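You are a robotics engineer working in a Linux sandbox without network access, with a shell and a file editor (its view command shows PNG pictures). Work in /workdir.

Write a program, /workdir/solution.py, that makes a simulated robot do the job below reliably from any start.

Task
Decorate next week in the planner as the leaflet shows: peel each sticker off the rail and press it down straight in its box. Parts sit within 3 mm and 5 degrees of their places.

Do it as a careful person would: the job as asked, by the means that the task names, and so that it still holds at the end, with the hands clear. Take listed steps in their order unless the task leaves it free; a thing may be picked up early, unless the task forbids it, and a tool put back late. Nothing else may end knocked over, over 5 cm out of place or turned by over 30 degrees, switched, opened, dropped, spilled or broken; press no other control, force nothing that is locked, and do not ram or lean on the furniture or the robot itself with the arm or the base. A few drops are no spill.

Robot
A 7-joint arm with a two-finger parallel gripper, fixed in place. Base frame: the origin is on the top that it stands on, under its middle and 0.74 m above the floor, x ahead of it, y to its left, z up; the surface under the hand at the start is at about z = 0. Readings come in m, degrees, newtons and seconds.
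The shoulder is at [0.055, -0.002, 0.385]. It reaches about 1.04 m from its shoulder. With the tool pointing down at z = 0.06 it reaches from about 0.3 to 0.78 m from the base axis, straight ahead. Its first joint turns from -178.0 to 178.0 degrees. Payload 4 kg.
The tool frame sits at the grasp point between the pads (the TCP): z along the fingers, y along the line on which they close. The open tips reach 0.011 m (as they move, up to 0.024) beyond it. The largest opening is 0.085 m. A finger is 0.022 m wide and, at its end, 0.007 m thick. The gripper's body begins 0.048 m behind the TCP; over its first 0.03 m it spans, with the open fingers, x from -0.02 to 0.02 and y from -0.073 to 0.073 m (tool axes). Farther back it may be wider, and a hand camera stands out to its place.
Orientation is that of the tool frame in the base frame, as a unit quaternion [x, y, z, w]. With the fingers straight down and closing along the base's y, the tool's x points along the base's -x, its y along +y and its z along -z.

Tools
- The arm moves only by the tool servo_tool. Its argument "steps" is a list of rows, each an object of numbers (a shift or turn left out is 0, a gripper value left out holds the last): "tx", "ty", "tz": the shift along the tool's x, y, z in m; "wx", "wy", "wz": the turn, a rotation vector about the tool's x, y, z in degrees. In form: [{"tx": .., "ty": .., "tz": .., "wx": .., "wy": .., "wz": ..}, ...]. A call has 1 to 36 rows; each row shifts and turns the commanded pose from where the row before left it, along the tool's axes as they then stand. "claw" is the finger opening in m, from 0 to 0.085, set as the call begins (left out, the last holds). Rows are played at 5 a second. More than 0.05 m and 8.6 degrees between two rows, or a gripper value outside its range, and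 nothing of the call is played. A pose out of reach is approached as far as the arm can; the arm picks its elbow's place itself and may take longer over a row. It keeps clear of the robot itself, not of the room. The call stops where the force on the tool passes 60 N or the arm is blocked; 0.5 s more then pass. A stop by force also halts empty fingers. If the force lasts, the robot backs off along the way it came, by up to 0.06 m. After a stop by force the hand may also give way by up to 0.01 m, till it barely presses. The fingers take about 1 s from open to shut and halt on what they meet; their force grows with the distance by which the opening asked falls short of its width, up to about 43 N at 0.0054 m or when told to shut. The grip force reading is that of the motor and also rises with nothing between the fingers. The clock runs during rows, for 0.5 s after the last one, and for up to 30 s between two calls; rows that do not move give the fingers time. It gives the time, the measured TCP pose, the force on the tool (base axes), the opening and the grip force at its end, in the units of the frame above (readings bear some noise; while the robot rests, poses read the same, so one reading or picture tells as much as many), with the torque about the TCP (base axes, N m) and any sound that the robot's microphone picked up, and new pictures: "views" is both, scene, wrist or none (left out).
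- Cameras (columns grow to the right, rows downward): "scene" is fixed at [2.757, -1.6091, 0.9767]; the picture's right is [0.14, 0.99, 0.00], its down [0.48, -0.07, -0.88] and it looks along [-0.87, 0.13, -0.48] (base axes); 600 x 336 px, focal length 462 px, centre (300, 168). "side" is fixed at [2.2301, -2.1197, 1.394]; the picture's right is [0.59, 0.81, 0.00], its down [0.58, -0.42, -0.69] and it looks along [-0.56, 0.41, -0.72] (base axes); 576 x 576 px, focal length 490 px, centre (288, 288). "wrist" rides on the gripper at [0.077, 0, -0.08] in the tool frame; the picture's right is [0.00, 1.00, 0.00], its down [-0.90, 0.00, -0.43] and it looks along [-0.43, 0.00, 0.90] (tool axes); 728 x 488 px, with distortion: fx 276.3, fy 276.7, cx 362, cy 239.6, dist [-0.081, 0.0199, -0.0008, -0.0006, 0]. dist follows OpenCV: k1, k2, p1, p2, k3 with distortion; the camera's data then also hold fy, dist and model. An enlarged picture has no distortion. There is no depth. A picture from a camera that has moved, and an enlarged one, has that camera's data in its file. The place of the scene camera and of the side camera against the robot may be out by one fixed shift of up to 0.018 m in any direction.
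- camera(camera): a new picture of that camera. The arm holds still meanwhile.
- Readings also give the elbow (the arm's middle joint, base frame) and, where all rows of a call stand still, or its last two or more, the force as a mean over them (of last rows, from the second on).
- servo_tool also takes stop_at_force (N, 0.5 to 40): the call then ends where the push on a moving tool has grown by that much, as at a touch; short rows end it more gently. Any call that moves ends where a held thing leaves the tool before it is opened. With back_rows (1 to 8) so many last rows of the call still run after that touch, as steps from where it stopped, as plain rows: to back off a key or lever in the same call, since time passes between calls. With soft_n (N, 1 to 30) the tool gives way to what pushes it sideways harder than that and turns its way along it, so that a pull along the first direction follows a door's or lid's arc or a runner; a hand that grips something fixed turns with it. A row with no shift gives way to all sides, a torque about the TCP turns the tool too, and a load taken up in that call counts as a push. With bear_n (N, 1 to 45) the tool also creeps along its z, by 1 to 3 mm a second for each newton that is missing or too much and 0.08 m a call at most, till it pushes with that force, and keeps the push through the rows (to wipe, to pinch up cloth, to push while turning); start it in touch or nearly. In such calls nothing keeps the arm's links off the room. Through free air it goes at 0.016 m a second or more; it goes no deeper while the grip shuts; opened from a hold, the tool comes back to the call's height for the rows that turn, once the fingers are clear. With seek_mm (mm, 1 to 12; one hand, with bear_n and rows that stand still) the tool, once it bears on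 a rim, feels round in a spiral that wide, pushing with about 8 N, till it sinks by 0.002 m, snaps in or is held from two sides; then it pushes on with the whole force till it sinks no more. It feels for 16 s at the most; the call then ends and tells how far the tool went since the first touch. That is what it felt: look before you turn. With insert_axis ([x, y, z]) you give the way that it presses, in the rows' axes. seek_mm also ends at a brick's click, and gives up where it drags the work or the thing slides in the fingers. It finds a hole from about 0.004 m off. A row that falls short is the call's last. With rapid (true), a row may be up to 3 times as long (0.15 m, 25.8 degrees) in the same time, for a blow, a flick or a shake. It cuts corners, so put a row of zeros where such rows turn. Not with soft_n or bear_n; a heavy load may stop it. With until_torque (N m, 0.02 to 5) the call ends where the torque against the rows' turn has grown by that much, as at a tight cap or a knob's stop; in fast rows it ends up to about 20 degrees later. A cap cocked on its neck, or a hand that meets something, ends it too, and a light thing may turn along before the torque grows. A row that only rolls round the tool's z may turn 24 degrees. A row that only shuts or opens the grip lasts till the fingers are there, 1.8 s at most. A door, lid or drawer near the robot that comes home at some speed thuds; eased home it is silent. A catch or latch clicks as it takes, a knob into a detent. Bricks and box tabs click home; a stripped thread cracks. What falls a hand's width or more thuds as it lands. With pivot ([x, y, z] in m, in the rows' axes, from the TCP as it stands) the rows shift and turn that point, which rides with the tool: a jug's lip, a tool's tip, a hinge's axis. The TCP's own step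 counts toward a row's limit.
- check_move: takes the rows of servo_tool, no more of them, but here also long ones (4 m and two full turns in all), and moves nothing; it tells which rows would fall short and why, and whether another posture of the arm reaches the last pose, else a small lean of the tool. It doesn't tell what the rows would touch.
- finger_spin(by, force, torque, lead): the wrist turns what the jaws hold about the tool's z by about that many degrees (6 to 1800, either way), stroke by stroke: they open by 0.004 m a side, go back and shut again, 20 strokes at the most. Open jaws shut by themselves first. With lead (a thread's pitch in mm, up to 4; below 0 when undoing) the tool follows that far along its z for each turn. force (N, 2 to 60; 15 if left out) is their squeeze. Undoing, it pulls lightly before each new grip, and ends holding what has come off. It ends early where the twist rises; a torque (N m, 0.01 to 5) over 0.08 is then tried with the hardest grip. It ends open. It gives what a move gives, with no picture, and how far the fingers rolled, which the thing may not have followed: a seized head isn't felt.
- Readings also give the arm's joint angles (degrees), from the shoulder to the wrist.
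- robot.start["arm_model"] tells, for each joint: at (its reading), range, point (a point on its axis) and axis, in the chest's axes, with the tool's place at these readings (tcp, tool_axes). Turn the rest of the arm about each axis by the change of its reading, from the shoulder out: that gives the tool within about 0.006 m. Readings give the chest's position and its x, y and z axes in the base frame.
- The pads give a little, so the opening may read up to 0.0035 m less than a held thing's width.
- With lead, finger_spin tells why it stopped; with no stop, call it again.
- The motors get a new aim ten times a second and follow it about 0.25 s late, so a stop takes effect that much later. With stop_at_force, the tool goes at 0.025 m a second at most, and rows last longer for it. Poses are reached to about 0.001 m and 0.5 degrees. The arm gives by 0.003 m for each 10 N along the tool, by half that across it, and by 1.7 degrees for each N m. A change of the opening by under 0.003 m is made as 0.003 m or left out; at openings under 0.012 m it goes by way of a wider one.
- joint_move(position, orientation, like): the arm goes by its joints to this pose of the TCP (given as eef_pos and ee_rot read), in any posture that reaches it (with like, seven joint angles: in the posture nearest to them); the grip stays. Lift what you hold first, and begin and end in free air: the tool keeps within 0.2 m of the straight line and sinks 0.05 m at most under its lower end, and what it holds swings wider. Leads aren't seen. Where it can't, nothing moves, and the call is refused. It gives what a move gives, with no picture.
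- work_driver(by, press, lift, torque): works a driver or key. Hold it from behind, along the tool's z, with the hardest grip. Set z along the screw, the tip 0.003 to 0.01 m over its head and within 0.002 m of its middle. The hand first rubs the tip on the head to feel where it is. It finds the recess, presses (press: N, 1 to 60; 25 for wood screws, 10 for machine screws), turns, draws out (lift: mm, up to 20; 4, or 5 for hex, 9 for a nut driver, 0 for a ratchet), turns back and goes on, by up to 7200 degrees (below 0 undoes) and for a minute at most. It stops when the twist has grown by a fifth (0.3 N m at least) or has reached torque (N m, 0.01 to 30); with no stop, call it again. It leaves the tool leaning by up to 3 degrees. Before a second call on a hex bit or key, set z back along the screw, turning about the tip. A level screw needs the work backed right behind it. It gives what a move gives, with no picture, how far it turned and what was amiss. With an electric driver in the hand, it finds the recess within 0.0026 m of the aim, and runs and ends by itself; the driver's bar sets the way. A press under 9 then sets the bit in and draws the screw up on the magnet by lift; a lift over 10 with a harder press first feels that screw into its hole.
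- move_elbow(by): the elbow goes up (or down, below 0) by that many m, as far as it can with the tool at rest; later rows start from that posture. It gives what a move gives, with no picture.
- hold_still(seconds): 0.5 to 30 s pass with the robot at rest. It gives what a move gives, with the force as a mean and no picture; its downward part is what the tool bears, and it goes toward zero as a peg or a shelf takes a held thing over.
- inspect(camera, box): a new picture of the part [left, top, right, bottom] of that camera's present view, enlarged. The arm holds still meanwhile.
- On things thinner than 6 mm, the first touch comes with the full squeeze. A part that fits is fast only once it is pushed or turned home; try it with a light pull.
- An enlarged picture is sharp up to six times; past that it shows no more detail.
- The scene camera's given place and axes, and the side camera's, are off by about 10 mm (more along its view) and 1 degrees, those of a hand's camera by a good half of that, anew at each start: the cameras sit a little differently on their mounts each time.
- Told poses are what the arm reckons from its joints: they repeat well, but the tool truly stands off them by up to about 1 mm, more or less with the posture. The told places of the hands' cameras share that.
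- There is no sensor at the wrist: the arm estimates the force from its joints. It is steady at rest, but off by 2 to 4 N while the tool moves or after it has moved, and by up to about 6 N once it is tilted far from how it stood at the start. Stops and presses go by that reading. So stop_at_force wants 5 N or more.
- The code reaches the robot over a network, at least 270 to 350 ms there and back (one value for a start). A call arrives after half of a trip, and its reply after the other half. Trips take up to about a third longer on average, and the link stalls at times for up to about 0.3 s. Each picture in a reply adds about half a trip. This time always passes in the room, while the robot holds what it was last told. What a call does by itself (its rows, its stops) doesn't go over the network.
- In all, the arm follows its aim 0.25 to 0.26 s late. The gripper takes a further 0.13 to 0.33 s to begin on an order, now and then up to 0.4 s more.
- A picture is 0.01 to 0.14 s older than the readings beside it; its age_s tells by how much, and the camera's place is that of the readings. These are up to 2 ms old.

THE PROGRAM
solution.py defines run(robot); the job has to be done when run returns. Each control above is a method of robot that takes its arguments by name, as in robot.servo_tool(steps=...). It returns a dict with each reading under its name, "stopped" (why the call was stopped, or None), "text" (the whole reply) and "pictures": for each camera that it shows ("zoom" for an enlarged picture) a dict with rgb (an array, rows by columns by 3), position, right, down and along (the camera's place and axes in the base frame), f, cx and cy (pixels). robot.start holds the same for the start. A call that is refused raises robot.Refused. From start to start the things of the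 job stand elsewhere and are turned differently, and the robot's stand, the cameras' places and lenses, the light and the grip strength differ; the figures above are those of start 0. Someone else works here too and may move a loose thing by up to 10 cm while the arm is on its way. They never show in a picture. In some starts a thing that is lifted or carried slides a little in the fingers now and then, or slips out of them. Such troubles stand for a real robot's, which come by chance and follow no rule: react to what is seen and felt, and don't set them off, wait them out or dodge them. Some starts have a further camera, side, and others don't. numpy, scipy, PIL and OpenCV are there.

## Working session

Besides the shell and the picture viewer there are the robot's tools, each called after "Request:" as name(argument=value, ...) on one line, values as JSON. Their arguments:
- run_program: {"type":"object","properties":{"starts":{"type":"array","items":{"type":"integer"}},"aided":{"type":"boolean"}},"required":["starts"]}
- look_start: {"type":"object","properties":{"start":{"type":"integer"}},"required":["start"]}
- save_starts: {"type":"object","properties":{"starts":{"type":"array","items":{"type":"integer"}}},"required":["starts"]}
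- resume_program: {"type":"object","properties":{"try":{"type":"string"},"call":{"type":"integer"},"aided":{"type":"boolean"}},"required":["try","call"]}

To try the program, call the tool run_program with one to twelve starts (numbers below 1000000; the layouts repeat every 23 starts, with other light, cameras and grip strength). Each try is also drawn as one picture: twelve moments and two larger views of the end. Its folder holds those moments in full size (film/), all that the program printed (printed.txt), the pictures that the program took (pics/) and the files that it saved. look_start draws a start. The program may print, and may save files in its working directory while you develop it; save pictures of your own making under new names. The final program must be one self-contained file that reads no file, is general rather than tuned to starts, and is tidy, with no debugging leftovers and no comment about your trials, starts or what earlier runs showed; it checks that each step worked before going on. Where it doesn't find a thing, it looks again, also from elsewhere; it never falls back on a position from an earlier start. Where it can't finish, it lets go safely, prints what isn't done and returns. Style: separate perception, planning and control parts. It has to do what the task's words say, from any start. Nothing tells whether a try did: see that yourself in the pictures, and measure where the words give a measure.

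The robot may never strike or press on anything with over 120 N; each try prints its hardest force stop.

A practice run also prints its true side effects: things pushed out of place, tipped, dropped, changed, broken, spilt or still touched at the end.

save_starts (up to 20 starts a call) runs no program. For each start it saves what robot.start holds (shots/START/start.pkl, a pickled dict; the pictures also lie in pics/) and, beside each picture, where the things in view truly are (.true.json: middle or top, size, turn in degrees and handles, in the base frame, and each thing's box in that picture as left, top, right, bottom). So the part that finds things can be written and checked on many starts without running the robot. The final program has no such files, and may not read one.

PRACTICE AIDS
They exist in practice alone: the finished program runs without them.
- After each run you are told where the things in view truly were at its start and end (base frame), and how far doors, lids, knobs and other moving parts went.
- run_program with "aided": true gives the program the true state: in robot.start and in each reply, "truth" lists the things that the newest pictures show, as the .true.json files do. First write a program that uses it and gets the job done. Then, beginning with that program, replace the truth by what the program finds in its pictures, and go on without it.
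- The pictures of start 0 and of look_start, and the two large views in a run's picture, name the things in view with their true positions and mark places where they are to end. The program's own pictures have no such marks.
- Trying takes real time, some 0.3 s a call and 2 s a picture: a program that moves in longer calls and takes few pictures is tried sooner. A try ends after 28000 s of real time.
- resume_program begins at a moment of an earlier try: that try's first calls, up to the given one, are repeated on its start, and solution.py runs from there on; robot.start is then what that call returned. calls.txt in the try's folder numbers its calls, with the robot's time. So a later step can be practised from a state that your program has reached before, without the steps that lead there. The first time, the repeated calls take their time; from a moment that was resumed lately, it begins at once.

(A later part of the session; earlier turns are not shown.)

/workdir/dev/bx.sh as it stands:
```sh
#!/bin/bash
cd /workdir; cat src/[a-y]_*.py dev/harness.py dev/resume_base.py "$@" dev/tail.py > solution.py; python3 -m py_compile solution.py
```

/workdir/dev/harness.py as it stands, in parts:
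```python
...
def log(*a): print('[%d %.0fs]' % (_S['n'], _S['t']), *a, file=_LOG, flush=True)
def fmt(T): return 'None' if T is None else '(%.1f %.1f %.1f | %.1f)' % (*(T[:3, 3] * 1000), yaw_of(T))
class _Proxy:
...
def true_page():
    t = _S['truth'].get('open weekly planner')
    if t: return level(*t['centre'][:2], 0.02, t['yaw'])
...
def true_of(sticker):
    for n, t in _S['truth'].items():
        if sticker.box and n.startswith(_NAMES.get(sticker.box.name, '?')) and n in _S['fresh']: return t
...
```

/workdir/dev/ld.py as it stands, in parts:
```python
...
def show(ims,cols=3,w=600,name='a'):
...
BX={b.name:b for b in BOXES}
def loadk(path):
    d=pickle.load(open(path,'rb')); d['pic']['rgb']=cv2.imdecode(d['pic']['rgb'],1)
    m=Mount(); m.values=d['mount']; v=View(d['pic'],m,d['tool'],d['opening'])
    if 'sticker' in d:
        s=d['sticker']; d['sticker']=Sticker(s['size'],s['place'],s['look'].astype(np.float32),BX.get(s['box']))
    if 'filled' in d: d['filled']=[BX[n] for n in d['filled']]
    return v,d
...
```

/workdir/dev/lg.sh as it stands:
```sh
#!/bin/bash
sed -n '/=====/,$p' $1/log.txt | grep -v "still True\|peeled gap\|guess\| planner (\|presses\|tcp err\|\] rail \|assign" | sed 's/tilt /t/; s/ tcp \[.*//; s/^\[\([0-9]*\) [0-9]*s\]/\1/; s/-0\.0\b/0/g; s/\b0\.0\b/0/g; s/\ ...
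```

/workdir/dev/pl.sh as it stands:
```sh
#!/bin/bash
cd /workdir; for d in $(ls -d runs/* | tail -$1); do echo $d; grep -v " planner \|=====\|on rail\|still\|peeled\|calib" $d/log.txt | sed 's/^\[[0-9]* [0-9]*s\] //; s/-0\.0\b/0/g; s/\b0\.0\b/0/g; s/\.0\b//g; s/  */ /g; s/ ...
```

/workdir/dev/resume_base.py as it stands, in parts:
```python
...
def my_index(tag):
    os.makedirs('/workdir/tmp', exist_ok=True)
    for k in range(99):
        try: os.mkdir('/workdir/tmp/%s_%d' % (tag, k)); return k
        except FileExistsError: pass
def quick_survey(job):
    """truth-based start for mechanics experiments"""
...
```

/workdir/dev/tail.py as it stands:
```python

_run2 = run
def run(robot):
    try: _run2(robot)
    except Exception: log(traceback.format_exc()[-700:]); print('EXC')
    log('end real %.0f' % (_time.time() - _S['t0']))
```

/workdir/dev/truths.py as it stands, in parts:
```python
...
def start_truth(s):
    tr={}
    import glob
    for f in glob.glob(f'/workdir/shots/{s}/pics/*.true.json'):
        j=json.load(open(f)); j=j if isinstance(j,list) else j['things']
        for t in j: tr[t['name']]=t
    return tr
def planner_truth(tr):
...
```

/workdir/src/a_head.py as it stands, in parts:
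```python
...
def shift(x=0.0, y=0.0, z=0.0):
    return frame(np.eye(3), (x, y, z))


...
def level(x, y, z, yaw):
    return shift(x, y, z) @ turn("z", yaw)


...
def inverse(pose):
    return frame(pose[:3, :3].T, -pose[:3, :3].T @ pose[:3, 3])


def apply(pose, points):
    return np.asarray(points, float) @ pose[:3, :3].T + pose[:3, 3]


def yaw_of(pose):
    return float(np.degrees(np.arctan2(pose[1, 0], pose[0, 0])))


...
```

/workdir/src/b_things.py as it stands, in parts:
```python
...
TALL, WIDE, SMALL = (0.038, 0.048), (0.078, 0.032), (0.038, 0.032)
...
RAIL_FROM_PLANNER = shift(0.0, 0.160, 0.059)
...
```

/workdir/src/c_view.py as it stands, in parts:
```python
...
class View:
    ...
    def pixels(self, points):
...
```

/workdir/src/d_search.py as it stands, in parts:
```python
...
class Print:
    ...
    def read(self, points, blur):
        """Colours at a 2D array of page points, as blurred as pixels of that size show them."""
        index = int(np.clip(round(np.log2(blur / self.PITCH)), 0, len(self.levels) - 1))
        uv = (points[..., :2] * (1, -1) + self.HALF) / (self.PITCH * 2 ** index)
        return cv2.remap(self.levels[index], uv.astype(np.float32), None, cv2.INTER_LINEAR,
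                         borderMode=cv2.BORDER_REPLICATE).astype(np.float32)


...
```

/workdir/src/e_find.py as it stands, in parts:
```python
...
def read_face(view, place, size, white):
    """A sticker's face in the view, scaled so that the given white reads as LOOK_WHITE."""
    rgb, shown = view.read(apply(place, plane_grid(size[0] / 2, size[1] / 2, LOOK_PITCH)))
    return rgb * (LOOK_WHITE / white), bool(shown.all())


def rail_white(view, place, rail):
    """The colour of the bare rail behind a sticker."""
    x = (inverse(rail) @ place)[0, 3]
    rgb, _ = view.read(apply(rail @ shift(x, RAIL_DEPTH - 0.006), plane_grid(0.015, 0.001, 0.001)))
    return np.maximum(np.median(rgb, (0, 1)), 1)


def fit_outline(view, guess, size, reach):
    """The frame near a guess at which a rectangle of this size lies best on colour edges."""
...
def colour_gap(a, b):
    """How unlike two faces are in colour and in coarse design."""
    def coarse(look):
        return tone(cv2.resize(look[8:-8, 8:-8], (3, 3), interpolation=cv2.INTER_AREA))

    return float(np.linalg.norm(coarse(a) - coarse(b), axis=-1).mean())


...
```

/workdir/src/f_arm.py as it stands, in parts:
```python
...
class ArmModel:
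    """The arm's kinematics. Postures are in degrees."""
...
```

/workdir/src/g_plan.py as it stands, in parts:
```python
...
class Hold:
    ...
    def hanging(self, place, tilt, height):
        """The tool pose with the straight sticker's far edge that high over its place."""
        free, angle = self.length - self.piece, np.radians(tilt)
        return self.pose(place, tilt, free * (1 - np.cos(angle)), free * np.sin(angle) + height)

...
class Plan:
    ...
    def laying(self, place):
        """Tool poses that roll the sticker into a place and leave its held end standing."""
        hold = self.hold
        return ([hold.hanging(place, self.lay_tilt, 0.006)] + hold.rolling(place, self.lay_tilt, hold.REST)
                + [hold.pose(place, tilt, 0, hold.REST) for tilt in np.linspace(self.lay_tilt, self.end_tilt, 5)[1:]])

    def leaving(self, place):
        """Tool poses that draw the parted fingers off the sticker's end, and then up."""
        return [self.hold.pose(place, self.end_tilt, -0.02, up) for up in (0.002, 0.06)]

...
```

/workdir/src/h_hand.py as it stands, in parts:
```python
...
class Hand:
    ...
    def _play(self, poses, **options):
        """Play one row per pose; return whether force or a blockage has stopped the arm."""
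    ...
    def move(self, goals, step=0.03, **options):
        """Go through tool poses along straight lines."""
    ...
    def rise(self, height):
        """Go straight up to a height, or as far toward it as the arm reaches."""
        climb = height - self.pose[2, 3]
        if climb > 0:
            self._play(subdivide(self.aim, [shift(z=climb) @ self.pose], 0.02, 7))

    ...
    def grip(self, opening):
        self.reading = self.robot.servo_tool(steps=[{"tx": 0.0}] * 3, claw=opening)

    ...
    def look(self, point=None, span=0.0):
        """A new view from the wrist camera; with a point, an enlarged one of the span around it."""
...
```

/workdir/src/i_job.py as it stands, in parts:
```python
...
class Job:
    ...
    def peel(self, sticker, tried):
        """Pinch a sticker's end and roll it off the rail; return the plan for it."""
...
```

```bash
cd /workdir
cat > dev/p3.py <<'E'
def plans_for(size, holds):
    picks = [(0.0, 35), (0.15, 45), (0.15, 26), (0.4, 55)]
    lays = [(0.0, 65, 96), (0.2, 74, 96)]
    return [(a + b + c, Plan(hold, pick, lay, end)) for (a, hold), (b, pick), (c, lay, end) in itertools.product(holds, picks, lays)]
def st(job, s, tag, P):
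    h = job.hand; v = h.look(); t = true_of(s); B = (true_page() if 'open weekly planner' in _S['fresh'] else job.page) @ s.box.place
    tr = '' if t is None else '%s t%g z%d-%d' % (fmt(inverse(B) @ level(*t['centre'], t['yaw'])), t['tilt'], t['foot_top_z'][0] * 1000 - 19.5, t['foot_top_z'][1] * 1000 - 19.5)
    log(tag, tr, np.round(B[:3, :3].T @ (h.pose - P)[:3, 3] * 1000, 1), 'F%.0f' % h.reading['wrist_force'][2], h.opening)
    c = np.round(v.pixels(apply(h.pose, (0, 0, 0.024)))).astype(int)
    im = v.rgb[max(c[1] - 90, 0):c[1] + 90, c[0] - 120:c[0] + 120, ::-1].astype(np.uint8)
    cv2.imwrite('s%03d_%s.png' % (_S['n'], tag), cv2.resize(im, None, fx=2, fy=2, interpolation=cv2.INTER_CUBIC))
def run(robot):
    robot = _Proxy(robot); job = Job(robot); h = job.hand; k = my_index('p3'); log('EXP', k)
    S = quick_survey(job)
    for j, name in enumerate(('black', 'green', 'red')):
        s = S[name]; pre, slide = [(1, 1), (0, 1), (1, 0)][(j + k) % 3]
        try:
            plan = job.peel(s, []); hold = plan.hold; B = job.page @ s.box.place
            log('V', name, 'pre', pre, 'slide', slide)
            def mv(x, y, z=0): return shift(*(B[:3, :3] @ (x / 1000, y / 1000, z / 1000)))
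            h.move([hold.hanging(B, 65, 0.08)], 0.045)
            path = plan.laying(B); P = path[-1]
            if slide: path = [mv(-5, 0) @ p for p in path]
            h.move(path[:1]); h.move(path[1:], 0.006); st(job, s, 'laid', P)
            if pre:
                h._play([mv(0, 0, -z) @ P for z in (0, 4, 8)]); aim = mv(0, 0, -8) @ P; h.aim = aim
            elif slide: h._play([P]); h.aim = P
            f = h.reading['wrist_force'][2]; z = (h.pose - P)[2, 3] * 1000
            h.grip(0.005); st(job, s, 'open5 F%.0f z%.1f' % (f, z), P)
            h._play([mv(0, 0, -z) @ P for z in np.arange(9 if pre else 2, 22, 2)], stop_at_force=10); st(job, s, 'press', P)
            h.move([mv(0, 0, -1) @ P]); h.grip(0.013); st(job, s, 'open13', P)
            away, above = plan.leaving(B)
            h.move([away], 0.003); h.move([above]); st(job, s, 'away', P)
            h.grip(0); log('holds', h.holds)
            if h.holds: break
            job.on_page.append(s)
        except job.failures as e:
            log('FAIL', e); h.rise(0.16)
E
dev/bx.sh dev/p3.py
```

```text
(no output)
```

Request:
run_program(starts=[5,1,16,0,28,3], aided=true)

```text
start 5: the program ran to its end; ended at 155 s after 84 calls; force stops 0; side effects: none; picture: runs/025_start5/film.png
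truly, at the start (base frame, m): blue dotted sticker middle [0.204, -0.188, 0.079], turned 0.0 degrees; yellow sunflower sticker middle [0.265, -0.188, 0.079], turned 0.0 degrees; purple garland sticker middle [0.346, -0.19, 0.079], turned 0.0 degrees; green gingham sticker middle [0.427, -0.188, 0.079], turned 0.0 degrees; black night-flower sticker middle [0.488, -0.188, 0.079], turned 0.0 degrees; teal checklist sticker middle [0.549, -0.188, 0.079], turned 0.0 degrees; red pinstripe sticker middle [0.61, -0.188, 0.079], turned 0.0 degrees; orange striped sticker middle [0.692, -0.19, 0.079], turned 0.0 degrees; pink paw-print sticker middle [0.773, -0.188, 0.079], turned 0.0 degrees; brown leopard sticker middle [0.834, -0.188, 0.079], turned 0.0 degrees; layout leaflet middle [0.543, -0.003, 0.133], turned -3.0 degrees; sticker board middle [0.52, -0.31, 0.04], turned 0.0 degrees; open weekly planner middle [0.52, -0.352, 0.024], turned 0.0 degrees
truly, at the end (base frame, m): blue dotted sticker middle [0.204, -0.188, 0.079], turned 0.0 degrees; yellow sunflower sticker middle [0.265, -0.188, 0.079], turned 0.0 degrees; purple garland sticker middle [0.346, -0.19, 0.079], turned 0.0 degrees; green gingham sticker middle [0.472, -0.396, 0.02], turned 0.0 degrees; black night-flower sticker middle [0.563, -0.342, 0.02], turned 0.0 degrees; teal checklist sticker middle [0.549, -0.188, 0.079], turned 0.0 degrees; red pinstripe sticker middle [0.679, -0.331, 0.02], turned 0.0 degrees; orange striped sticker middle [0.692, -0.19, 0.079], turned 0.0 degrees; pink paw-print sticker middle [0.773, -0.188, 0.079], turned 0.0 degrees; brown leopard sticker middle [0.834, -0.188, 0.079], turned 0.0 degrees; open weekly planner middle [0.521, -0.353, 0.024], turned 0.0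 degrees; sticker board middle [0.52, -0.31, 0.04], turned 0.0 degrees; layout leaflet middle [0.543, -0.003, 0.133], turned -3.0 degrees

start 1: the program ran to its end; ended at 154 s after 82 calls; force stops 0; side effects: none; picture: runs/025_start1/film.png
truly, at the start (base frame, m): blue dotted sticker middle [0.846, 0.238, 0.079], turned -180.0 degrees; yellow sunflower sticker middle [0.785, 0.238, 0.079], turned -180.0 degrees; purple garland sticker middle [0.704, 0.239, 0.079], turned -180.0 degrees; green gingham sticker middle [0.623, 0.238, 0.079], turned -180.0 degrees; black night-flower sticker middle [0.562, 0.238, 0.079], turned -180.0 degrees; teal checklist sticker middle [0.501, 0.238, 0.079], turned -180.0 degrees; red pinstripe sticker middle [0.44, 0.238, 0.079], turned -180.0 degrees; orange striped sticker middle [0.358, 0.239, 0.079], turned -180.0 degrees; pink paw-print sticker middle [0.277, 0.238, 0.079], turned -180.0 degrees; brown leopard sticker middle [0.216, 0.238, 0.079], turned -180.0 degrees; sticker board middle [0.53, 0.36, 0.04], turned -180.0 degrees; open weekly planner middle [0.53, 0.402, 0.024], turned -180.0 degrees; layout leaflet middle [0.471, -0.022, 0.133], turned -163.0 degrees
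truly, at the end (base frame, m): blue dotted sticker middle [0.846, 0.238, 0.079], turned 180.0 degrees; yellow sunflower sticker middle [0.785, 0.238, 0.079], turned 180.0 degrees; purple garland sticker middle [0.704, 0.239, 0.079], turned 180.0 degrees; green gingham sticker middle [0.573, 0.446, 0.02], turned 180.0 degrees; black night-flower sticker middle [0.488, 0.393, 0.02], turned 179.0 degrees; teal checklist sticker middle [0.501, 0.238, 0.079], turned 180.0 degrees; red pinstripe sticker middle [0.367, 0.392, 0.02], turned 180.0 degrees; orange striped sticker middle [0.358, 0.239, 0.079], turned 180.0 degrees; pink paw-print sticker middle [0.277, 0.238, 0.079], turned 180.0 degrees; brown leopard sticker middle [0.216, 0.238, 0.079], turned 180.0 degrees; open weekly planner middle [0.527, 0.403, 0.024], turned 180.0 degrees; sticker board middle [0.53, 0.36, 0.04], turned 180.0 degrees; layout leaflet middle [0.471, -0.022, 0.133], turned -163.0 degrees

start 16: the program ran to its end; ended at 159 s after 87 calls; force stops 0; side effects: none; picture: runs/025_start16/film.png
truly, at the start (base frame, m): blue dotted sticker middle [0.204, 0.212, 0.079], turned 0.0 degrees; yellow sunflower sticker middle [0.265, 0.212, 0.079], turned 0.0 degrees; purple garland sticker middle [0.346, 0.21, 0.079], turned 0.0 degrees; green gingham sticker middle [0.428, 0.212, 0.079], turned 0.0 degrees; black night-flower sticker middle [0.489, 0.212, 0.079], turned 0.0 degrees; teal checklist sticker middle [0.55, 0.212, 0.079], turned 0.0 degrees; red pinstripe sticker middle [0.611, 0.212, 0.079], turned 0.0 degrees; orange striped sticker middle [0.692, 0.21, 0.079], turned 0.0 degrees; pink paw-print sticker middle [0.773, 0.212, 0.079], turned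 0.0 degrees; brown leopard sticker middle [0.834, 0.212, 0.079], turned 0.0 degrees; layout leaflet middle [0.4, 0.465, 0.133], turned -12.0 degrees; sticker board middle [0.52, 0.09, 0.04], turned 0.0 degrees; open weekly planner middle [0.52, 0.048, 0.024], turned 0.0 degrees
truly, at the end (base frame, m): blue dotted sticker middle [0.204, 0.212, 0.079], turned 0.0 degrees; yellow sunflower sticker middle [0.265, 0.212, 0.079], turned 0.0 degrees; purple garland sticker middle [0.346, 0.21, 0.079], turned 0.0 degrees; green gingham sticker middle [0.475, -0.003, 0.02], turned 2.0 degrees; black night-flower sticker middle [0.565, 0.058, 0.02], turned 0.0 degrees; teal checklist sticker middle [0.55, 0.212, 0.079], turned 0.0 degrees; red pinstripe sticker middle [0.681, 0.057, 0.02], turned 0.0 degrees; orange striped sticker middle [0.692, 0.21, 0.079], turned 0.0 degrees; pink paw-print sticker middle [0.773, 0.212, 0.079], turned 0.0 degrees; brown leopard sticker middle [0.834, 0.212, 0.079], turned 0.0 degrees; open weekly planner middle [0.522, 0.046, 0.024], turned 0.0 degrees; sticker board middle [0.52, 0.09, 0.04], turned 0.0 degrees

start 0: the program ran to its end; ended at 158 s after 84 calls; force stops 0; side effects: none; picture: runs/025_start0/film.png
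truly, at the start (base frame, m): blue dotted sticker middle [0.204, -0.238, 0.079], turned 0.0 degrees; yellow sunflower sticker middle [0.265, -0.238, 0.079], turned 0.0 degrees; purple garland sticker middle [0.346, -0.239, 0.079], turned 0.0 degrees; green gingham sticker middle [0.427, -0.238, 0.079], turned 0.0 degrees; black night-flower sticker middle [0.488, -0.238, 0.079], turned 0.0 degrees; teal checklist sticker middle [0.549, -0.238, 0.079], turned 0.0 degrees; red pinstripe sticker middle [0.61, -0.238, 0.079], turned 0.0 degrees; orange striped sticker middle [0.692, -0.239, 0.079], turned 0.0 degrees; pink paw-print sticker middle [0.773, -0.238, 0.079], turned 0.0 degrees; brown leopard sticker middle [0.834, -0.238, 0.079], turned 0.0 degrees; open weekly planner middle [0.52, -0.402, 0.024], turned 0.0 degrees; sticker board middle [0.52, -0.36, 0.04], turned 0.0 degrees
truly, at the end (base frame, m): purple garland sticker middle [0.346, -0.239, 0.079], turned 0.0 degrees; black night-flower sticker middle [0.559, -0.392, 0.02], turned 0.0 degrees; teal checklist sticker middle [0.55, -0.238, 0.079], turned 0.0 degrees; red pinstripe sticker middle [0.686, -0.376, 0.021], turned 1.0 degrees; orange striped sticker middle [0.692, -0.239, 0.079], turned 0.0 degrees; pink paw-print sticker middle [0.773, -0.238, 0.079], turned 0.0 degrees; brown leopard sticker middle [0.834, -0.238, 0.079], turned 0.0 degrees; open weekly planner middle [0.52, -0.403, 0.024], turned 0.0 degrees; sticker board middle [0.52, -0.36, 0.04], turned 0.0 degrees; layout leaflet middle [0.517, 0.005, 0.133], turned -4.0 degrees

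start 28: the program ran to its end; ended at 153 s after 84 calls; force stops 0; side effects: none; picture: runs/025_start28/film.png
truly, at the start (base frame, m): blue dotted sticker middle [0.204, -0.188, 0.079], turned 0.0 degrees; yellow sunflower sticker middle [0.265, -0.188, 0.079], turned 0.0 degrees; purple garland sticker middle [0.346, -0.19, 0.079], turned 0.0 degrees; green gingham sticker middle [0.427, -0.188, 0.079], turned 0.0 degrees; black night-flower sticker middle [0.488, -0.188, 0.079], turned 0.0 degrees; teal checklist sticker middle [0.549, -0.188, 0.079], turned 0.0 degrees; red pinstripe sticker middle [0.61, -0.188, 0.079], turned 0.0 degrees; orange striped sticker middle [0.692, -0.19, 0.079], turned 0.0 degrees; pink paw-print sticker middle [0.773, -0.188, 0.079], turned 0.0 degrees; brown leopard sticker middle [0.834, -0.188, 0.079], turned 0.0 degrees; layout leaflet middle [0.543, -0.003, 0.133], turned -3.0 degrees; sticker board middle [0.52, -0.31, 0.04], turned 0.0 degrees; open weekly planner middle [0.52, -0.352, 0.024], turned 0.0 degrees
truly, at the end (base frame, m): blue dotted sticker middle [0.204, -0.188, 0.079], turned 0.0 degrees; yellow sunflower sticker middle [0.265, -0.188, 0.079], turned 0.0 degrees; purple garland sticker middle [0.346, -0.19, 0.079], turned 0.0 degrees; green gingham sticker middle [0.475, -0.396, 0.02], turned 0.0 degrees; black night-flower sticker middle [0.556, -0.342, 0.02], turned 0.0 degrees; teal checklist sticker middle [0.549, -0.188, 0.079], turned 0.0 degrees; red pinstripe sticker middle [0.684, -0.342, 0.02], turned 0.0 degrees; orange striped sticker middle [0.692, -0.19, 0.079], turned 0.0 degrees; pink paw-print sticker middle [0.773, -0.188, 0.079], turned 0.0 degrees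; brown leopard sticker middle [0.834, -0.189, 0.079], turned 0.0 degrees; open weekly planner middle [0.52, -0.352, 0.024], turned 0.0 degrees; sticker board middle [0.52, -0.31, 0.04], turned 0.0 degrees; layout leaflet middle [0.543, -0.003, 0.133], turned -3.0 degrees

start 3: the program ran to its end; ended at 152 s after 84 calls; force stops 0; side effects: none; picture: runs/025_start3/film.png
truly, at the start (base frame, m): blue dotted sticker middle [0.846, 0.238, 0.079], turned -180.0 degrees; yellow sunflower sticker middle [0.785, 0.238, 0.079], turned -180.0 degrees; purple garland sticker middle [0.704, 0.239, 0.079], turned -180.0 degrees; green gingham sticker middle [0.623, 0.238, 0.079], turned -180.0 degrees; black night-flower sticker middle [0.562, 0.238, 0.079], turned -180.0 degrees; teal checklist sticker middle [0.501, 0.238, 0.079], turned -180.0 degrees; red pinstripe sticker middle [0.44, 0.238, 0.079], turned -180.0 degrees; orange striped sticker middle [0.358, 0.239, 0.079], turned -180.0 degrees; pink paw-print sticker middle [0.277, 0.238, 0.079], turned -180.0 degrees; brown leopard sticker middle [0.216, 0.238, 0.079], turned -180.0 degrees; open weekly planner middle [0.53, 0.402, 0.024], turned -180.0 degrees; sticker board middle [0.53, 0.36, 0.04], turned -180.0 degrees; layout leaflet middle [0.479, 0.057, 0.133], turned 175.0 degrees
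truly, at the end (base frame, m): blue dotted sticker middle [0.846, 0.238, 0.079], turned 180.0 degrees; yellow sunflower sticker middle [0.785, 0.238, 0.079], turned 180.0 degrees; purple garland sticker middle [0.704, 0.239, 0.079], turned 180.0 degrees; green gingham sticker middle [0.573, 0.446, 0.02], turned -180.0 degrees; black night-flower sticker middle [0.486, 0.394, 0.02], turned -179.0 degrees; teal checklist sticker middle [0.501, 0.238, 0.079], turned 180.0 degrees; red pinstripe sticker middle [0.366, 0.387, 0.02], turned 180.0 degrees; orange striped sticker middle [0.358, 0.239, 0.079], turned 180.0 degrees; pink paw-print sticker middle [0.277, 0.238, 0.079], turned 180.0 degrees; brown leopard sticker middle [0.216, 0.238, 0.079], turned 180.0 degrees; open weekly planner middle [0.528, 0.407, 0.024], turned -179.0 degrees; sticker board middle [0.53, 0.36, 0.04], turned 180.0 degrees; layout leaflet middle [0.479, 0.057, 0.133], turned 175.0 degrees
```

```bash
cd /workdir; dev/pl.sh 6 | cut -c1-110
```

```text
runs/025_start0
EXP 4
plan 0/15 side 1 tilts 35/65/96 [-58 71 0 58 -40 93 64]
V black pre 0 slide 1
laid (-4 7.7 8 | 0) t2 z0-17 [-5.7 -1.1 -0.2] F0
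open5 F3 z0.7 (-5 6.7 8 | 0) t1 z0-17 [-3.5 -0.7 0.4] F0 0.0048
press (-5 7.7 8 | 0) t0 z0-16 [-0.3 -0.8 -4 ] F2 0.0048
open13 (-5 5.7 8 | 0) t0 z0-16 [0 0.2 -1.5] F0 0.0127
away (-5 -0.3 0 | 0) t0 z0-0 [-0.5 -19.4 59.4] F0 0.0127
holds False
plan 0/15 side 1 tilts 35/65/96 [-62 68 0 68 -36 91 71]
V green pre 1 slide 0
laid (0 6.7 9 | 0) t4 z0-17 [-0.5 -0.5 0.3] F-0
open5 F9 z-0.9 (1 6.7 8 | 0) t0 z0-16 [1.1 -1.1 -2.2] F1 0.0048
press (1 5.7 8 | 0) t0 z0-16 [1.4 -3.7 -3.9] F1 0.0048
open13 (1 4.7 8 | 0) t0 z0-16 [0.3 -0.5 -0.8] F-0 0.0127
away (1 -1.3 0 | 0) t0 z0-0 [-0.8 -20.1 58.6] F0 0.0127
holds False
plan 0/38 side 1 tilts 35/65/96 [-55 71 0 67 -64 77 72]
V red pre 1 slide 1
laid (-4.5 9.7 8 | 0) t0 z0-16 [-4 0.7 1.6] F1
open5 F10 z0.7 (1.5 7.7 8 | 0) t0 z0-16 [0.7 -1.6 0.7] F0 0.0048
press (1.5 6.7 8 | 1) t0 z0-16 [1.3 -4.2 -1.1] F2 0.004
open13 (1.5 16.7 1 | 1) t2 z0-2 [-0.4 -1.1 -1.8] F-0 0.0127
away (1.5 16.7 1 | 1) t2 z0-2 [0.1 -21.1 59 ] F0 0.0127
holds False
end real 368
runs/025_start1
EXP 1
plan 0/-8 side -1 tilts 45/65/96 [48 73 0 43 35 94 -52]
V black pre 0 slide 1
laid (-6 9.7 8 | 0) t1 z0-16 [-6.1 2 -0.3] F-0
open5 F-1 z0.5 (-3 7.7 8 | -1) t0 z0-16 [0.1 -0.1 -0.6] F-1 0.0048
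press (-3 7.7 8 | -1) t0 z0-16 [0.1 -0.2 -3.4] F2 0.0048
open13 (-3 5.7 8 | -1) t0 z0-16 [0 -0.1 -1.4] F0 0.0127
away (-3 -0.3 0 | -1) t0 z0-1 [0 -19.5 59.5] F-2 0.0127
holds False
plan 0/-30 side -1 tilts 35/65/96 [52 75 0 53 57 84 -60]
V green pre 1 slide 0
laid (-3 8.7 8 | 0) t1 z0-17 [0.3 0.3 -0.2] F-1
open5 F7 z-1.7 (-3 8.7 8 | 0) t0 z0-16 [0.6 0.2 -2.9] F-0 0.0048
press (-3 8.7 8 | 0) t0 z0-16 [0.1 -0.3 -3.4] F0 0.0048
open13 (-3 6.7 8 | 0) t0 z0-16 [1.2 0.3 -0.9] F-2 0.0127
away (-3 0.7 0 | 0) t0 z0-1 [1.1 -19.5 59 ] F-3 0.0127
holds False
plan 0/-8 side -1 tilts 35/65/96 [58 71 0 58 33 97 -64]
V red pre 1 slide 1
laid (-7.5 9.7 8 | 0) t1 z0-16 [-5.1 1.2 -0.3] F1
open5 F10 z-2.4 (-4.5 8.7 8 | 0) t0 z0-16 [-0.6 0 -3.2] F-1 0.0048
press (-4.5 8.7 8 | 0) t0 z0-16 [-1.1 0.4 -3.4] F-1 0.0048
open13 (-4.5 6.7 8 | 0) t0 z0-16 [0.6 0.5 -1.1] F-1 0.0127
away (-4.5 0.7 0 | 0) t0 z0-0 [1 -19.7 59.2] F-0 0.0127
holds False
end real 362
runs/025_start16
EXP 2
plan 0/0 side 1 tilts 35/65/96 [-13 56 0 107 -67 61 71]
V black pre 1 slide 0
laid (0 6.7 8 | 0) t0 z0-16 [0.3 -0 0.8] F2
open5 F15 z-1.1 (0 5.7 8 | 0) t1 z0-17 [1.3 -0.4 -2.8] F2 0.0047
press (0 7.7 8 | 0) t0 z0-16 [1.3 0.1 -3.7] F3 0.004
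open13 (0 5.7 7 | 0) t0 z0-14 [-1.1 0.1 -1 ] F2 0.0127
away (0 1.7 0 | 0) t0 z0-0 [-1.5 -20 59.2] F1 0.0127
holds False
plan 0/0 side 1 tilts 35/65/96 [-15 54 0 119 -70 58 81]
V green pre 1 slide 1
laid (-5 5.7 8 | 0) t0 z0-16 [-5.2 -0.7 1.1] F1
open5 F17 z-2 (-5 3.7 8 | 1) t0 z0-16 [-2.2 -1.4 -3.8] F2 0.0047
press (-5 3.7 8 | 1) t0 z0-16 [-0.5 -0.9 -3.6] F2 0.0047
open13 (-4 4.7 11 | 3) t19 z0-21 [0.3 0.4 -1.5] F1 0.0127
away (-4 -5.3 0 | 2) t0 z0-0 [-0 -19.3 59.3] F2 0.0127
holds False
plan 0/0 side 1 tilts 35/65/96 [-10 63 0 81 -61 68 51]
V red pre 0 slide 1
laid (-5.5 7.7 8 | 0) t0 z0-16 [-5.3 -0.6 0.3] F2
open5 F2 z0.3 (-5.5 7.7 11 | 0) t23 z0-22 [0.1 -0 0.4] F2 0.0047
press (-5.5 7.7 8 | 0) t0 z0-16 [0.3 -0.1 -3.9] F3 0.0047
open13 (-5.5 5.7 8 | 0) t0 z0-16 [-0.2 0.1 -1.4] F2 0.0127
away (-5.5 0.7 0 | 0) t0 z0-0 [-1.7 -20.3 58.9] F0 0.0127
holds False
end real 355
runs/025_start28
EXP 3
plan 0/8 side 1 tilts 35/65/96 [-53 69 0 63 -37 92 63]
V black pre 1 slide 1
laid (-6 7.7 8 | 0) t2 z0-17 [-5.2 0.6 -0 ] F2 0.0003
open5 F9 z-2.6 (-7 7.7 8 | 0) t0 z0-16 [-2.4 0.3 -3.7] F0 0.0048
press (-7 7.7 8 | 0) t0 z0-16 [-0.4 0.7 -3.5] F2 0.0048
open13 (-7 5.7 8 | 0) t0 z0-15 [0.4 -0.1 -1.9] F1 0.0129
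away (-7 -0.3 0 | 0) t0 z0-0 [-0.1 -20.2 58.6] F-1 0.0129
holds False
plan 0/0 side 1 tilts 35/65/96 [-54 68 0 66 -29 95 65]
V green pre 0 slide 1
laid (-6 7.7 9 | 0) t3 z0-17 [-5.3 -0.1 0.6] F-0 0.0003
open5 F0 z0.5 (-2 6.7 9 | 0) t3 z0-17 [-0.5 -0 0.7] F1 0.0048
press (-2 6.7 8 | 0) t0 z0-16 [-0 -0.6 -3.7] F1 0.0051
open13 (-2 5.7 8 | 0) t0 z0-16 [-0.3 0.6 -1.6] F0 0.0129
away (-2 -0.3 0 | 0) t0 z0-0 [-0.3 -19.5 58.8] F1 0.0129
holds False
plan 0/23 side 1 tilts 35/65/96 [-49 72 0 59 -53 84 60]
V red pre 1 slide 0
laid (-0.5 7.7 8 | 0) t0 z0-16 [0.2 0.3 -0.4] F0 0.0003
open5 F8 z-1.8 (-0.5 7.7 8 | 0) t0 z0-16 [1 0.2 -3.1] F0 0.0048
press (-0.5 7.7 8 | 0) t0 z0-16 [0.9 0.4 -3.8] F2 0.0048
open13 (-0.5 4.7 8 | 0) t0 z0-15 [-0.9 -0.2 -1.7] F2 0.0129
away (-0.5 -0.3 0 | 0) t0 z0-0 [-0.9 -19.8 58.4] F2 0.0129
holds False
end real 355
runs/025_start3
EXP 0
plan 0/-15 side -1 tilts 35/65/96 [52 77 0 43 44 97 -54]
V black pre 1 slide 1
laid (-6 8.7 9 | 0) t8 z0-18 [-4.3 -0.1 0.4] F1
open5 F10 z-2.2 (-1 8.7 8 | 0) t0 z0-16 [-0.5 -0.2 -3.4] F1 0.0047
press (-1 8.7 8 | 0) t0 z0-16 [-0.3 -1 -3.9] F2 0.0047
open13 (-1 6.7 8 | 0) t0 z0-16 [0.8 0.8 -1.1] F1 0.0129
away (-1 1.7 0 | 0) t0 z0-0 [0.7 -19.4 59.1] F1 0.0129
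holds False
plan 0/-30 side -1 tilts 35/65/96 [52 75 0 54 57 83 -60]
V green pre 0 slide 1
laid (-5 7.7 9 | 0) t7 z0-18 [-4.7 -1 0.3] F1
open5 F2 z1.2 (-2 9.7 8 | -1) t0 z0-16 [0.1 -0.4 0.4] F2 0.0047
press (-2 12.7 8 | -1) t0 z0-16 [-1.1 2.8 -1.3] F6
open13 (-1.6 8.5 8 | -1) t15 z0-17 [2.7 -6.4 -0.3] F2 0.0129
away (-1.7 5.5 0 | -1) t0 z0-1 [0.5 -19.7 58.8] F2 0.0129
holds False
plan 0/-8 side -1 tilts 35/65/96 [59 71 0 59 33 96 -65]
V red pre 1 slide 0
laid (-2.1 11.9 9 | -1) t6 z0-18 [-0.4 1.2 0.1] F-0
open5 F13 z-2.1 (-2.1 12.9 9 | -1) t3 z0-17 [-0.2 0.3 -3.1] F0 0.0031
press (-2.1 12.9 8 | -1) t0 z0-16 [0 0.1 -4 ] F4 0.0051
open13 (-2.1 10.9 7 | -1) t0 z0-15 [-0.2 0.9 -1.3] F0 0.0129
away (-2.2 6.9 0 | -1) t0 z0-1 [-0.1 -18.8 59.5] F-0 0.0129
holds False
end real 368
runs/025_start5
EXP 5
plan 0/8 side 1 tilts 35/65/96 [-52 69 0 63 -37 92 63]
V black pre 1 slide 0
laid (-1 7.7 8 | 0) t0 z0-16 [-0.5 -0.3 -0.3] F-1
open5 F7 z-1.7 (-1 7.7 8 | 0) t1 z0-17 [0.6 -0.4 -3.1] F0 0.0048
press (-1 7.7 8 | 0) t0 z0-16 [0.3 -0.1 -3.9] F0 0.0048
open13 (-1 5.7 8 | 0) t0 z0-16 [-0.4 0.6 -1.4] F-2 0.0129
away (-1 -0.3 0 | 0) t0 z0-0 [-0 -19.8 59 ] F-0 0.0129
holds False
plan 0/0 side 1 tilts 35/65/96 [-54 68 0 66 -29 94 65]
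V green pre 1 slide 1
laid (-6 8.7 9 | 0) t6 z0-18 [-4.9 0.2 1.5] F-1
open5 F10 z-2.4 (-6 8.7 8 | 0) t0 z0-16 [-2.4 -0.5 -3.6] F0 0.0048
press (-6 8.7 8 | 0) t0 z0-16 [-0.9 -0.8 -3.7] F1 0.0048
open13 (-6 7.7 8 | 0) t0 z0-16 [1.1 1.1 -1.6] F-1 0.0129
away (-6 1.7 0 | 0) t0 z0-0 [0.1 -19.3 59 ] F-2 0.0129
holds False
plan 0/23 side 1 tilts 35/65/96 [-49 72 0 59 -53 84 60]
V red pre 0 slide 1
laid (-7.5 7.7 8 | 0) t0 z0-16 [-4.7 0.7 0.2] F0
open5 F4 z-0.4 (-7.5 8.7 8 | 0) t0 z0-16 [-2.8 0.1 -0.6] F0 0.0048
press (-7.5 6.7 8 | 0) t0 z0-16 [-0.9 -3 -2.9] F1 0.0037
open13 (-6.5 11.7 0 | 0) t0 z0-0 [0.3 0 -1.8] F0 0.0131
away (-6.5 11.7 0 | 0) t0 z0-0 [-0.4 -19.9 58.7] F-0 0.0131
holds False
end real 337
```

```bash
cd /workdir
ls shots/0; cat dev/t21.py | head -40; cat dev/truths.py | head
```

```text
pics
start.pkl
exec(open('ld.py').read())
_,d=loadk('../runs/019_start0/024_onrail.pkl')
v=loadp('../runs/019_start0/pics/045_wrist',d['mount'])
m=mark_lines(v,d['page'],[],0.004); print(len(m.rays),m.both_ways(),m.misses(d['page'],v.mount.error)*1000)
show([overlay(v,d['page'],m)[180:,200:600]],1,900)
import json
def start_truth(s):
    tr={}
    import glob
    for f in glob.glob(f'/workdir/shots/{s}/pics/*.true.json'):
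        j=json.load(open(f)); j=j if isinstance(j,list) else j['things']
        for t in j: tr[t['name']]=t
    return tr
def planner_truth(tr):
    if 'open weekly planner' in tr:
```

```bash
cd /workdir/dev; cat truths.py; cat > t23.py <<'E'
exec(open('ld.py').read()); exec(open('truths.py').read())
SX = dict(blue=-0.316, yellow=-0.255, purple=-0.1738, green=-0.0926, black=-0.0316, teal=0.0294, red=0.0904, orange=0.1716, pink=0.2528, brown=0.3138)
NB = {'SAT row 3': 'blue', 'MON row 2': 'yellow', 'WED row 3': 'green', 'THU row 2': 'black', 'NOTES row 1': 'teal', 'SUN row 2': 'red', 'FRI row 1': 'pink', 'TUE row 1': 'brown', 'SAT-SUN strip': 'purple', 'MON-TUE strip': 'orange'}
def layout(s):
    tr=start_truth(s); st=pickle.load(open(f'../shots/{s}/start.pkl','rb'))
    if 'open weekly planner' in tr: t=tr['open weekly planner']; P=level(*t['centre'][:2],0.02,t['yaw'])
    else: t=tr['sticker board']; P=level(*t['centre'][:2],0.02,t['yaw'])@shift(0,-0.042)
    return st,P,tr
if __name__=='__main__':
  for s in range(23):
    st,P,tr=layout(s); m=ArmModel(st)
    r=lambda b:'%.2f'%np.hypot(*(apply(P,(BX[b].x,BX[b].y,0))-m.shoulder)[:2])
    L=tr.get('layout leaflet')
    print(s,fmt(P),'shoulder',m.shoulder[:2].round(3),'in page',apply(inverse(P),m.shoulder)[:2].round(2),[r(b) for b in ('SAT-SUN strip','MON-TUE strip','SUN row 2','NOTES row 1')], L and (apply(inverse(P),L['centre'])[:2].round(2), round((L['yaw']-yaw_of(P)+180)%360-180)))
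E
python3 t23.py
```

```text
import json
def start_truth(s):
    tr={}
    import glob
    for f in glob.glob(f'/workdir/shots/{s}/pics/*.true.json'):
        j=json.load(open(f)); j=j if isinstance(j,list) else j['things']
        for t in j: tr[t['name']]=t
    return tr
def planner_truth(tr):
    if 'open weekly planner' in tr:
        t=tr['open weekly planner']; return level(*t['centre'][:2],0.02,t['yaw'])
    if 'sticker board' in tr:
        t=tr['sticker board']; return level(*t['centre'][:2],0.02,t['yaw'])@shift(0,-0.042,0)
    SX=dict(blue=-0.316,yellow=-0.255,green=-0.0926,black=-0.0316,teal=0.0294,red=0.0904,pink=0.2528,brown=0.3138)
    for n,t in tr.items():
        if n.split()[0] in SX: return level(*t['centre'][:2],0.02,t['yaw'])@shift(-SX[n.split()[0]],-0.164,0)
0 (520.0 -402.0 20.0 | 0.0) shoulder [ 0.055 -0.002] in page [-0.46  0.4 ] ['0.78', '0.61', '0.74', '0.45'] None
1 (530.0 402.0 20.0 | -180.0) shoulder [ 0.063 -0.004] in page [0.47 0.41] ['0.59', '0.76', '0.50', '0.72'] (array([0.06, 0.42]), 17)
2 (334.0 402.0 20.0 | 45.0) shoulder [ 0.062 -0.005] in page [-0.48 -0.1 ] ['0.62', '0.38', '0.65', '0.35'] None
3 (530.0 402.0 20.0 | -180.0) shoulder [ 0.064 -0.004] in page [0.47 0.41] ['0.59', '0.76', '0.50', '0.72'] (array([0.05, 0.34]), -5)Traceback (most recent call last):
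  File "/workdir/dev/t23.py", line 11, in <module>
    st,P,tr=layout(s); m=ArmModel(st)
            ~~~~~~^^^
  File "/workdir/dev/t23.py", line 7, in layout
    else: t=tr['sticker board']; P=level(*t['centre'][:2],0.02,t['yaw'])@shift(0,-0.042)
            ~~^^^^^^^^^^^^^^^^^
KeyError: 'sticker board'
```

```bash
cd /workdir/dev; python3 - <<'E'
import re
s=open('t23.py').read()
a=s.index("    if 'open weekly planner' in tr: t="); b=s.index("    return st,P,tr")
s=s[:a]+"    P=planner_truth(tr)\n"+s[b:]
s=s.replace("st,P,tr=layout(s); m=","st,P,tr=layout(s)\n    if P is None: print(s,None); continue\n    m=")
open('t23.py','w').write(s)
E
python3 t23.py | sed 's/shoulder.*in page//'
```

```text
0 (520.0 -402.0 20.0 | 0.0)  [-0.46  0.4 ] ['0.78', '0.61', '0.74', '0.45'] None
1 (530.0 402.0 20.0 | -180.0)  [0.47 0.41] ['0.59', '0.76', '0.50', '0.72'] (array([0.06, 0.42]), 17)
2 (334.0 402.0 20.0 | 45.0)  [-0.48 -0.1 ] ['0.62', '0.38', '0.65', '0.35'] None
3 (530.0 402.0 20.0 | -180.0)  [0.47 0.41] ['0.59', '0.76', '0.50', '0.72'] (array([0.05, 0.34]), -5)
4 (687.4 118.5 20.0 | 45.0)  [-0.53  0.35] ['0.80', '0.61', '0.77', '0.46'] (array([0.  , 0.42]), -14)
5 (520.0 -352.0 20.0 | 0.0)  [-0.46  0.35] ['0.74', '0.56', '0.71', '0.41'] (array([0.02, 0.35]), -3)
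6 (420.0 -402.0 20.0 | 0.0)  [-0.36  0.4 ] ['0.70', '0.55', '0.65', '0.39'] (array([0.04, 0.42]), 12)
7 (530.0 402.0 20.0 | -180.0)  [0.47 0.41] ['0.59', '0.76', '0.50', '0.72'] (array([-0.12,  0.42]), 20)
8 (530.0 402.0 20.0 | -180.0)  [0.47 0.41] ['0.60', '0.76', '0.50', '0.72'] (array([-0.05,  0.35]), 5)
9 (530.0 402.0 20.0 | -180.0)  [0.47 0.4 ] ['0.59', '0.75', '0.50', '0.72'] None
10 (520.0 -352.0 20.0 | 0.0)  [-0.46  0.35] ['0.75', '0.57', '0.71', '0.41'] (array([-0.09,  0.43]), 14)
11 (470.0 -402.0 20.0 | 0.0)  [-0.41  0.4 ] ['0.74', '0.57', '0.69', '0.41'] (array([-0.02,  0.42]), -17)
12 (570.0 -352.0 20.0 | 0.0)  [-0.51  0.35] ['0.79', '0.60', '0.76', '0.45'] (array([-0.08,  0.4 ]), -4)
13 (570.0 -352.0 20.0 | 0.0)  [-0.51  0.35] ['0.79', '0.60', '0.75', '0.45'] (array([-0.08,  0.41]), 4)
14 (659.0 -90.0 20.0 | 135.0)  [0.48 0.36] ['0.57', '0.74', '0.48', '0.71'] (array([-0.08,  0.43]), 12)
15 (530.0 402.0 20.0 | -180.0)  [0.47 0.41] ['0.59', '0.76', '0.50', '0.72'] (array([-0.12,  0.43]), -15)
16 (520.0 48.0 20.0 | 0.0)  [-0.46 -0.05] ['0.60', '0.35', '0.62', '0.31'] (array([-0.12,  0.42]), -12)
17 (687.0 119.0 20.0 | 45.0)  [-0.53  0.36] ['0.81', '0.62', '0.78', '0.47'] (array([0.01, 0.41]), -10)
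18 (333.7 401.3 20.0 | 45.0)  [-0.47 -0.09] ['0.62', '0.37', '0.65', '0.35'] (array([0.02, 0.34]), 3)
19 (452.0 520.0 20.0 | 90.0)  [-0.53  0.39] ['0.82', '0.64', '0.79', '0.49'] None
20 (520.0 -352.0 20.0 | 0.0)  [-0.46  0.35] ['0.75', '0.57', '0.71', '0.41'] (array([0.09, 0.38]), 12)
21 (520.0 -352.0 20.0 | 0.0)  [-0.46  0.35] ['0.75', '0.56', '0.71', '0.41'] None
22 (659.0 -90.0 20.0 | 135.0)  [0.48 0.36] ['0.57', '0.74', '0.48', '0.71'] (array([-0.13,  0.43]), 13)
```

```bash
cd /workdir/dev; cat > t24.py <<'E'
exec(open('ld.py').read())
ims=[]
for f in sys.argv[1:]:
    v,d=loadk(f); s=d['sticker']; P=d['page']
    pl=fit_outline(v,P@s.place,s.size,0.006); w=rail_white(v,pl,P@RAIL_FROM_PLANNER); look,whole=read_face(v,pl,s.size,w)
    print(f,fmt(inverse(P@s.place)@pl),whole,w,'gap %.2f'%colour_gap(look,s.look))
    im=v.rgb.copy(); im[v.clear==0]=im[v.clear==0]*0.6+np.array([90,0,0])
    c=v.pixels(apply(pl,[(x*s.size[0]/2,y*s.size[1]/2,0) for x,y in((-1,-1),(1,-1),(1,1),(-1,1))]))
    cv2.polylines(im,[np.round(c).astype(np.int32)],True,(0,255,0),1); ims+=[im,look,s.look]
show(ims,6,200)
E
python3 t24.py ../runs/022_start1/059_onrail.pkl ../runs/022_start3/063_onrail.pkl ../runs/022_start5/299_onrail.pkl $(ls ../runs/022_start3/*onrail.pkl | tail -1); for r in 022_start3 022_start5 022_start16; do ./lg.sh ../runs/$r | grep -v "on rail" | sed -n '/purple/,$p' | cut -c1-130 | grep -v "spot\|no free\|plan None" | head -16; done
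```

```text
../runs/022_start1/059_onrail.pkl (0.5 1.3 0.0 | -1.2) True [236.1562 241.9307 240.5625] gap 0.28
../runs/022_start3/063_onrail.pkl (0.5 1.5 0.0 | 0.6) True [204.7812 204.1797 193.8496] gap 0.30
../runs/022_start5/299_onrail.pkl (0.2 0.7 0.0 | 0.9) True [177.2695 141.1562 100.9883] gap 0.29
../runs/022_start3/445_onrail.pkl (1.0 1.5 0.0 | 0.3) True [196.4922 196.3896 185.625 ] gap 0.21
338 ===== purple real 4076
338 plan 90/8 side -1 35/65/88 [ 43  58   0  99 110  44 -58]
356 laid  0.86 (6.2 0 0 | -0.4) TRUE (-5.2 0.9 13 | 1) t0 z [20 46] page (0.7 0.7 -0.3 | 0.1) n30
361 laid  0.86 (-3.8 0 0 | -0.4) TRUE (-15.8 -0.4 14 | 0) t2 z [20 48] page (2.9 0.1 0 | 0.5) n32
365 laid  0.86 (-0.8 -0.5 0 | -0.4) TRUE (-12.8 -0.4 13 | 0) t0 z [20 47] page (4.1 1 -0.1 | 0.9) n30
365 C
368 open TRUE (1.2 -0.7 14 | 0) t22 z [20 49]
369 away TRUE (1.2 -0.7 14 | 0) t22 z [20 49]
376 plan 90/8 side -1 35/65/88 [71 51  0 78 32 55 -1]
382 laid  0.83 (5.9 -2.7 0 | -0.4) TRUE (-7.5 -4.9 14 | 0) t3 z [20 49] page (0.5 1.1 0 | 0.1) n29
386 laid  0.85 (0.2 -0.3 0 | -0.4) TRUE (-10.8 0.6 14 | 1) t2 z [20 48] page (0.3 1.2 0.1 | 0) n31
386 B
388 open TRUE (-9.4 -1.9 13 | 0) t1 z [20 46]
390 away TRUE (-0.3 -1.2 0 | 0) t0 z [20 21]
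394 lies  0.97 (0.5 -0.2 0 | 0.4) TRUE (-0.3 -1.2 0 | 0) t0 z [20 21] page (0.5 0.8 0.1 | 0.1) n53
404 ===== orange real 5184
309 ===== purple real 1828
309 plan -90/-14 side 1 18/60/66 [-99  69  -0 125 -71  67 100]
329 laid  0.86 (-6 0.3 0 | 0.4) TRUE (4.4 -1.5 12 | 0) t0 z [20 44] page None
334 laid  0.82 (-1 -0.8 0 | 0) TRUE (17 -0.5 12 | 1) t0 z [20 44] page None
338 laid  0.81 (0.3 -0.5 0 | -0.4) TRUE (19 -0.5 12 | 1) t0 z [20 44] page None
338 C
341 open TRUE (15 0.4 12 | 1) t10 z [20 44]
343 away TRUE (11 0.3 0 | 0) t0 z [20 20]
349 lies  0.94 (0.3 -0.8 0 | -0.8) TRUE (11 0.3 0 | 0) t0 z [20 20] page None
359 ===== orange real 2129
359 TROUBLE the arm has no way to carry it
378 ===== orange real 2187
378 TROUBLE the arm has no way to carry it
396 ===== orange real 2242
396 TROUBLE the arm has no way to carry it
414 end real 2300
302 ===== purple real 3705
302 TROUBLE the arm has no way to carry it
309 ===== orange real 3728
309 plan -90/-44 side 1 35/65/88 [  -8   62    0  111 -119   62   57]
330 laid  0.01 None TRUE (-5.9 -1.2 23 | -1) t60 z [20 65] page None
332 TROUBLE it is not seen in its box
339 plan -90/-44 side 1 35/65/88 [-47  46   0 117 -54  58  15]
345 laid  0.86 (-3.2 2.2 0 | 0) TRUE (8.2 -0.4 13 | 0) t0 z [20 47] page None
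349 laid  0.86 (-1 0.5 0 | -0.4) TRUE (14.7 -3.1 13 | 0) t0 z [20 46] page None
349 D
352 away TRUE (-2.3 4.9 2 | 11) t5 z [20 23]
356 lies  0.95 (-3.5 5.7 0 | 10.4) TRUE (-2.3 4.9 2 | 11) t5 z [20 23] page (-2.5 -0.9 0.2 | -0.6) n68
366 ===== blue real 4066
366 plan 0/-19 side -1 26/65/88 [-24  64   1 135 127 -53  98]
373 ===== purple real 4089
373 TROUBLE the arm has no way to carry it
```

View /workdir/pics/a.png

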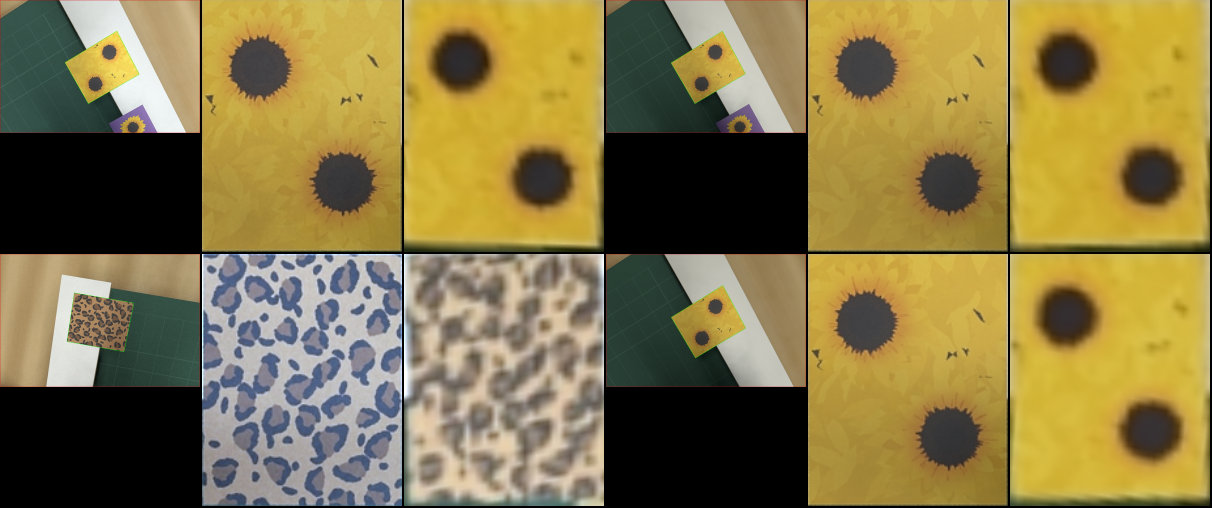

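```bash
cd /workdir
ls runs/025_start3; sed -n '30,42p' runs/025_start3/calls.txt | cut -c1-330; grep -rhn "stopped\|STOP" runs/0*/log.txt | sed 's/^[0-9]*:\[[^]]*\] //; s/\[.*//; s/row [0-9]*/row N/' | sort | uniq -c | sort -rn | head
```

```text
010_onrail.pkl
013_still.pkl
035_onrail.pkl
038_still.pkl
062_onrail.pkl
065_still.pkl
calls.txt
film
film.png
log.txt
mycalls.txt
pics
printed.txt
s020_laid.png
s023_open5 F10 z-2.2.png
s025_press.png
s028_open13.png
s031_away.png
s045_laid.png
s048_open5 F2 z1.2.png
s050_press.png
s054_open13.png
s058_away.png
s072_laid.png
s075_open5 F13 z-2.1.png
s077_press.png
s080_open13.png
s083_away.png
solution.py
30 61.9 s servo_tool
31 62.2 s camera
32 64.2 s servo_tool
33 66.5 s joint_move
34 66.8 s camera
35 67.3 s inspect
36 70.6 s joint_move
37 73.6 s servo_tool
38 73.9 s camera
39 76.0 s servo_tool
40 78.2 s servo_tool
41 82.3 s servo_tool
42 84.2 s servo_tool
      1 STOP servo_tool stopped in row N: the held thing left the tool; the commanded pose is now the measured on 
```

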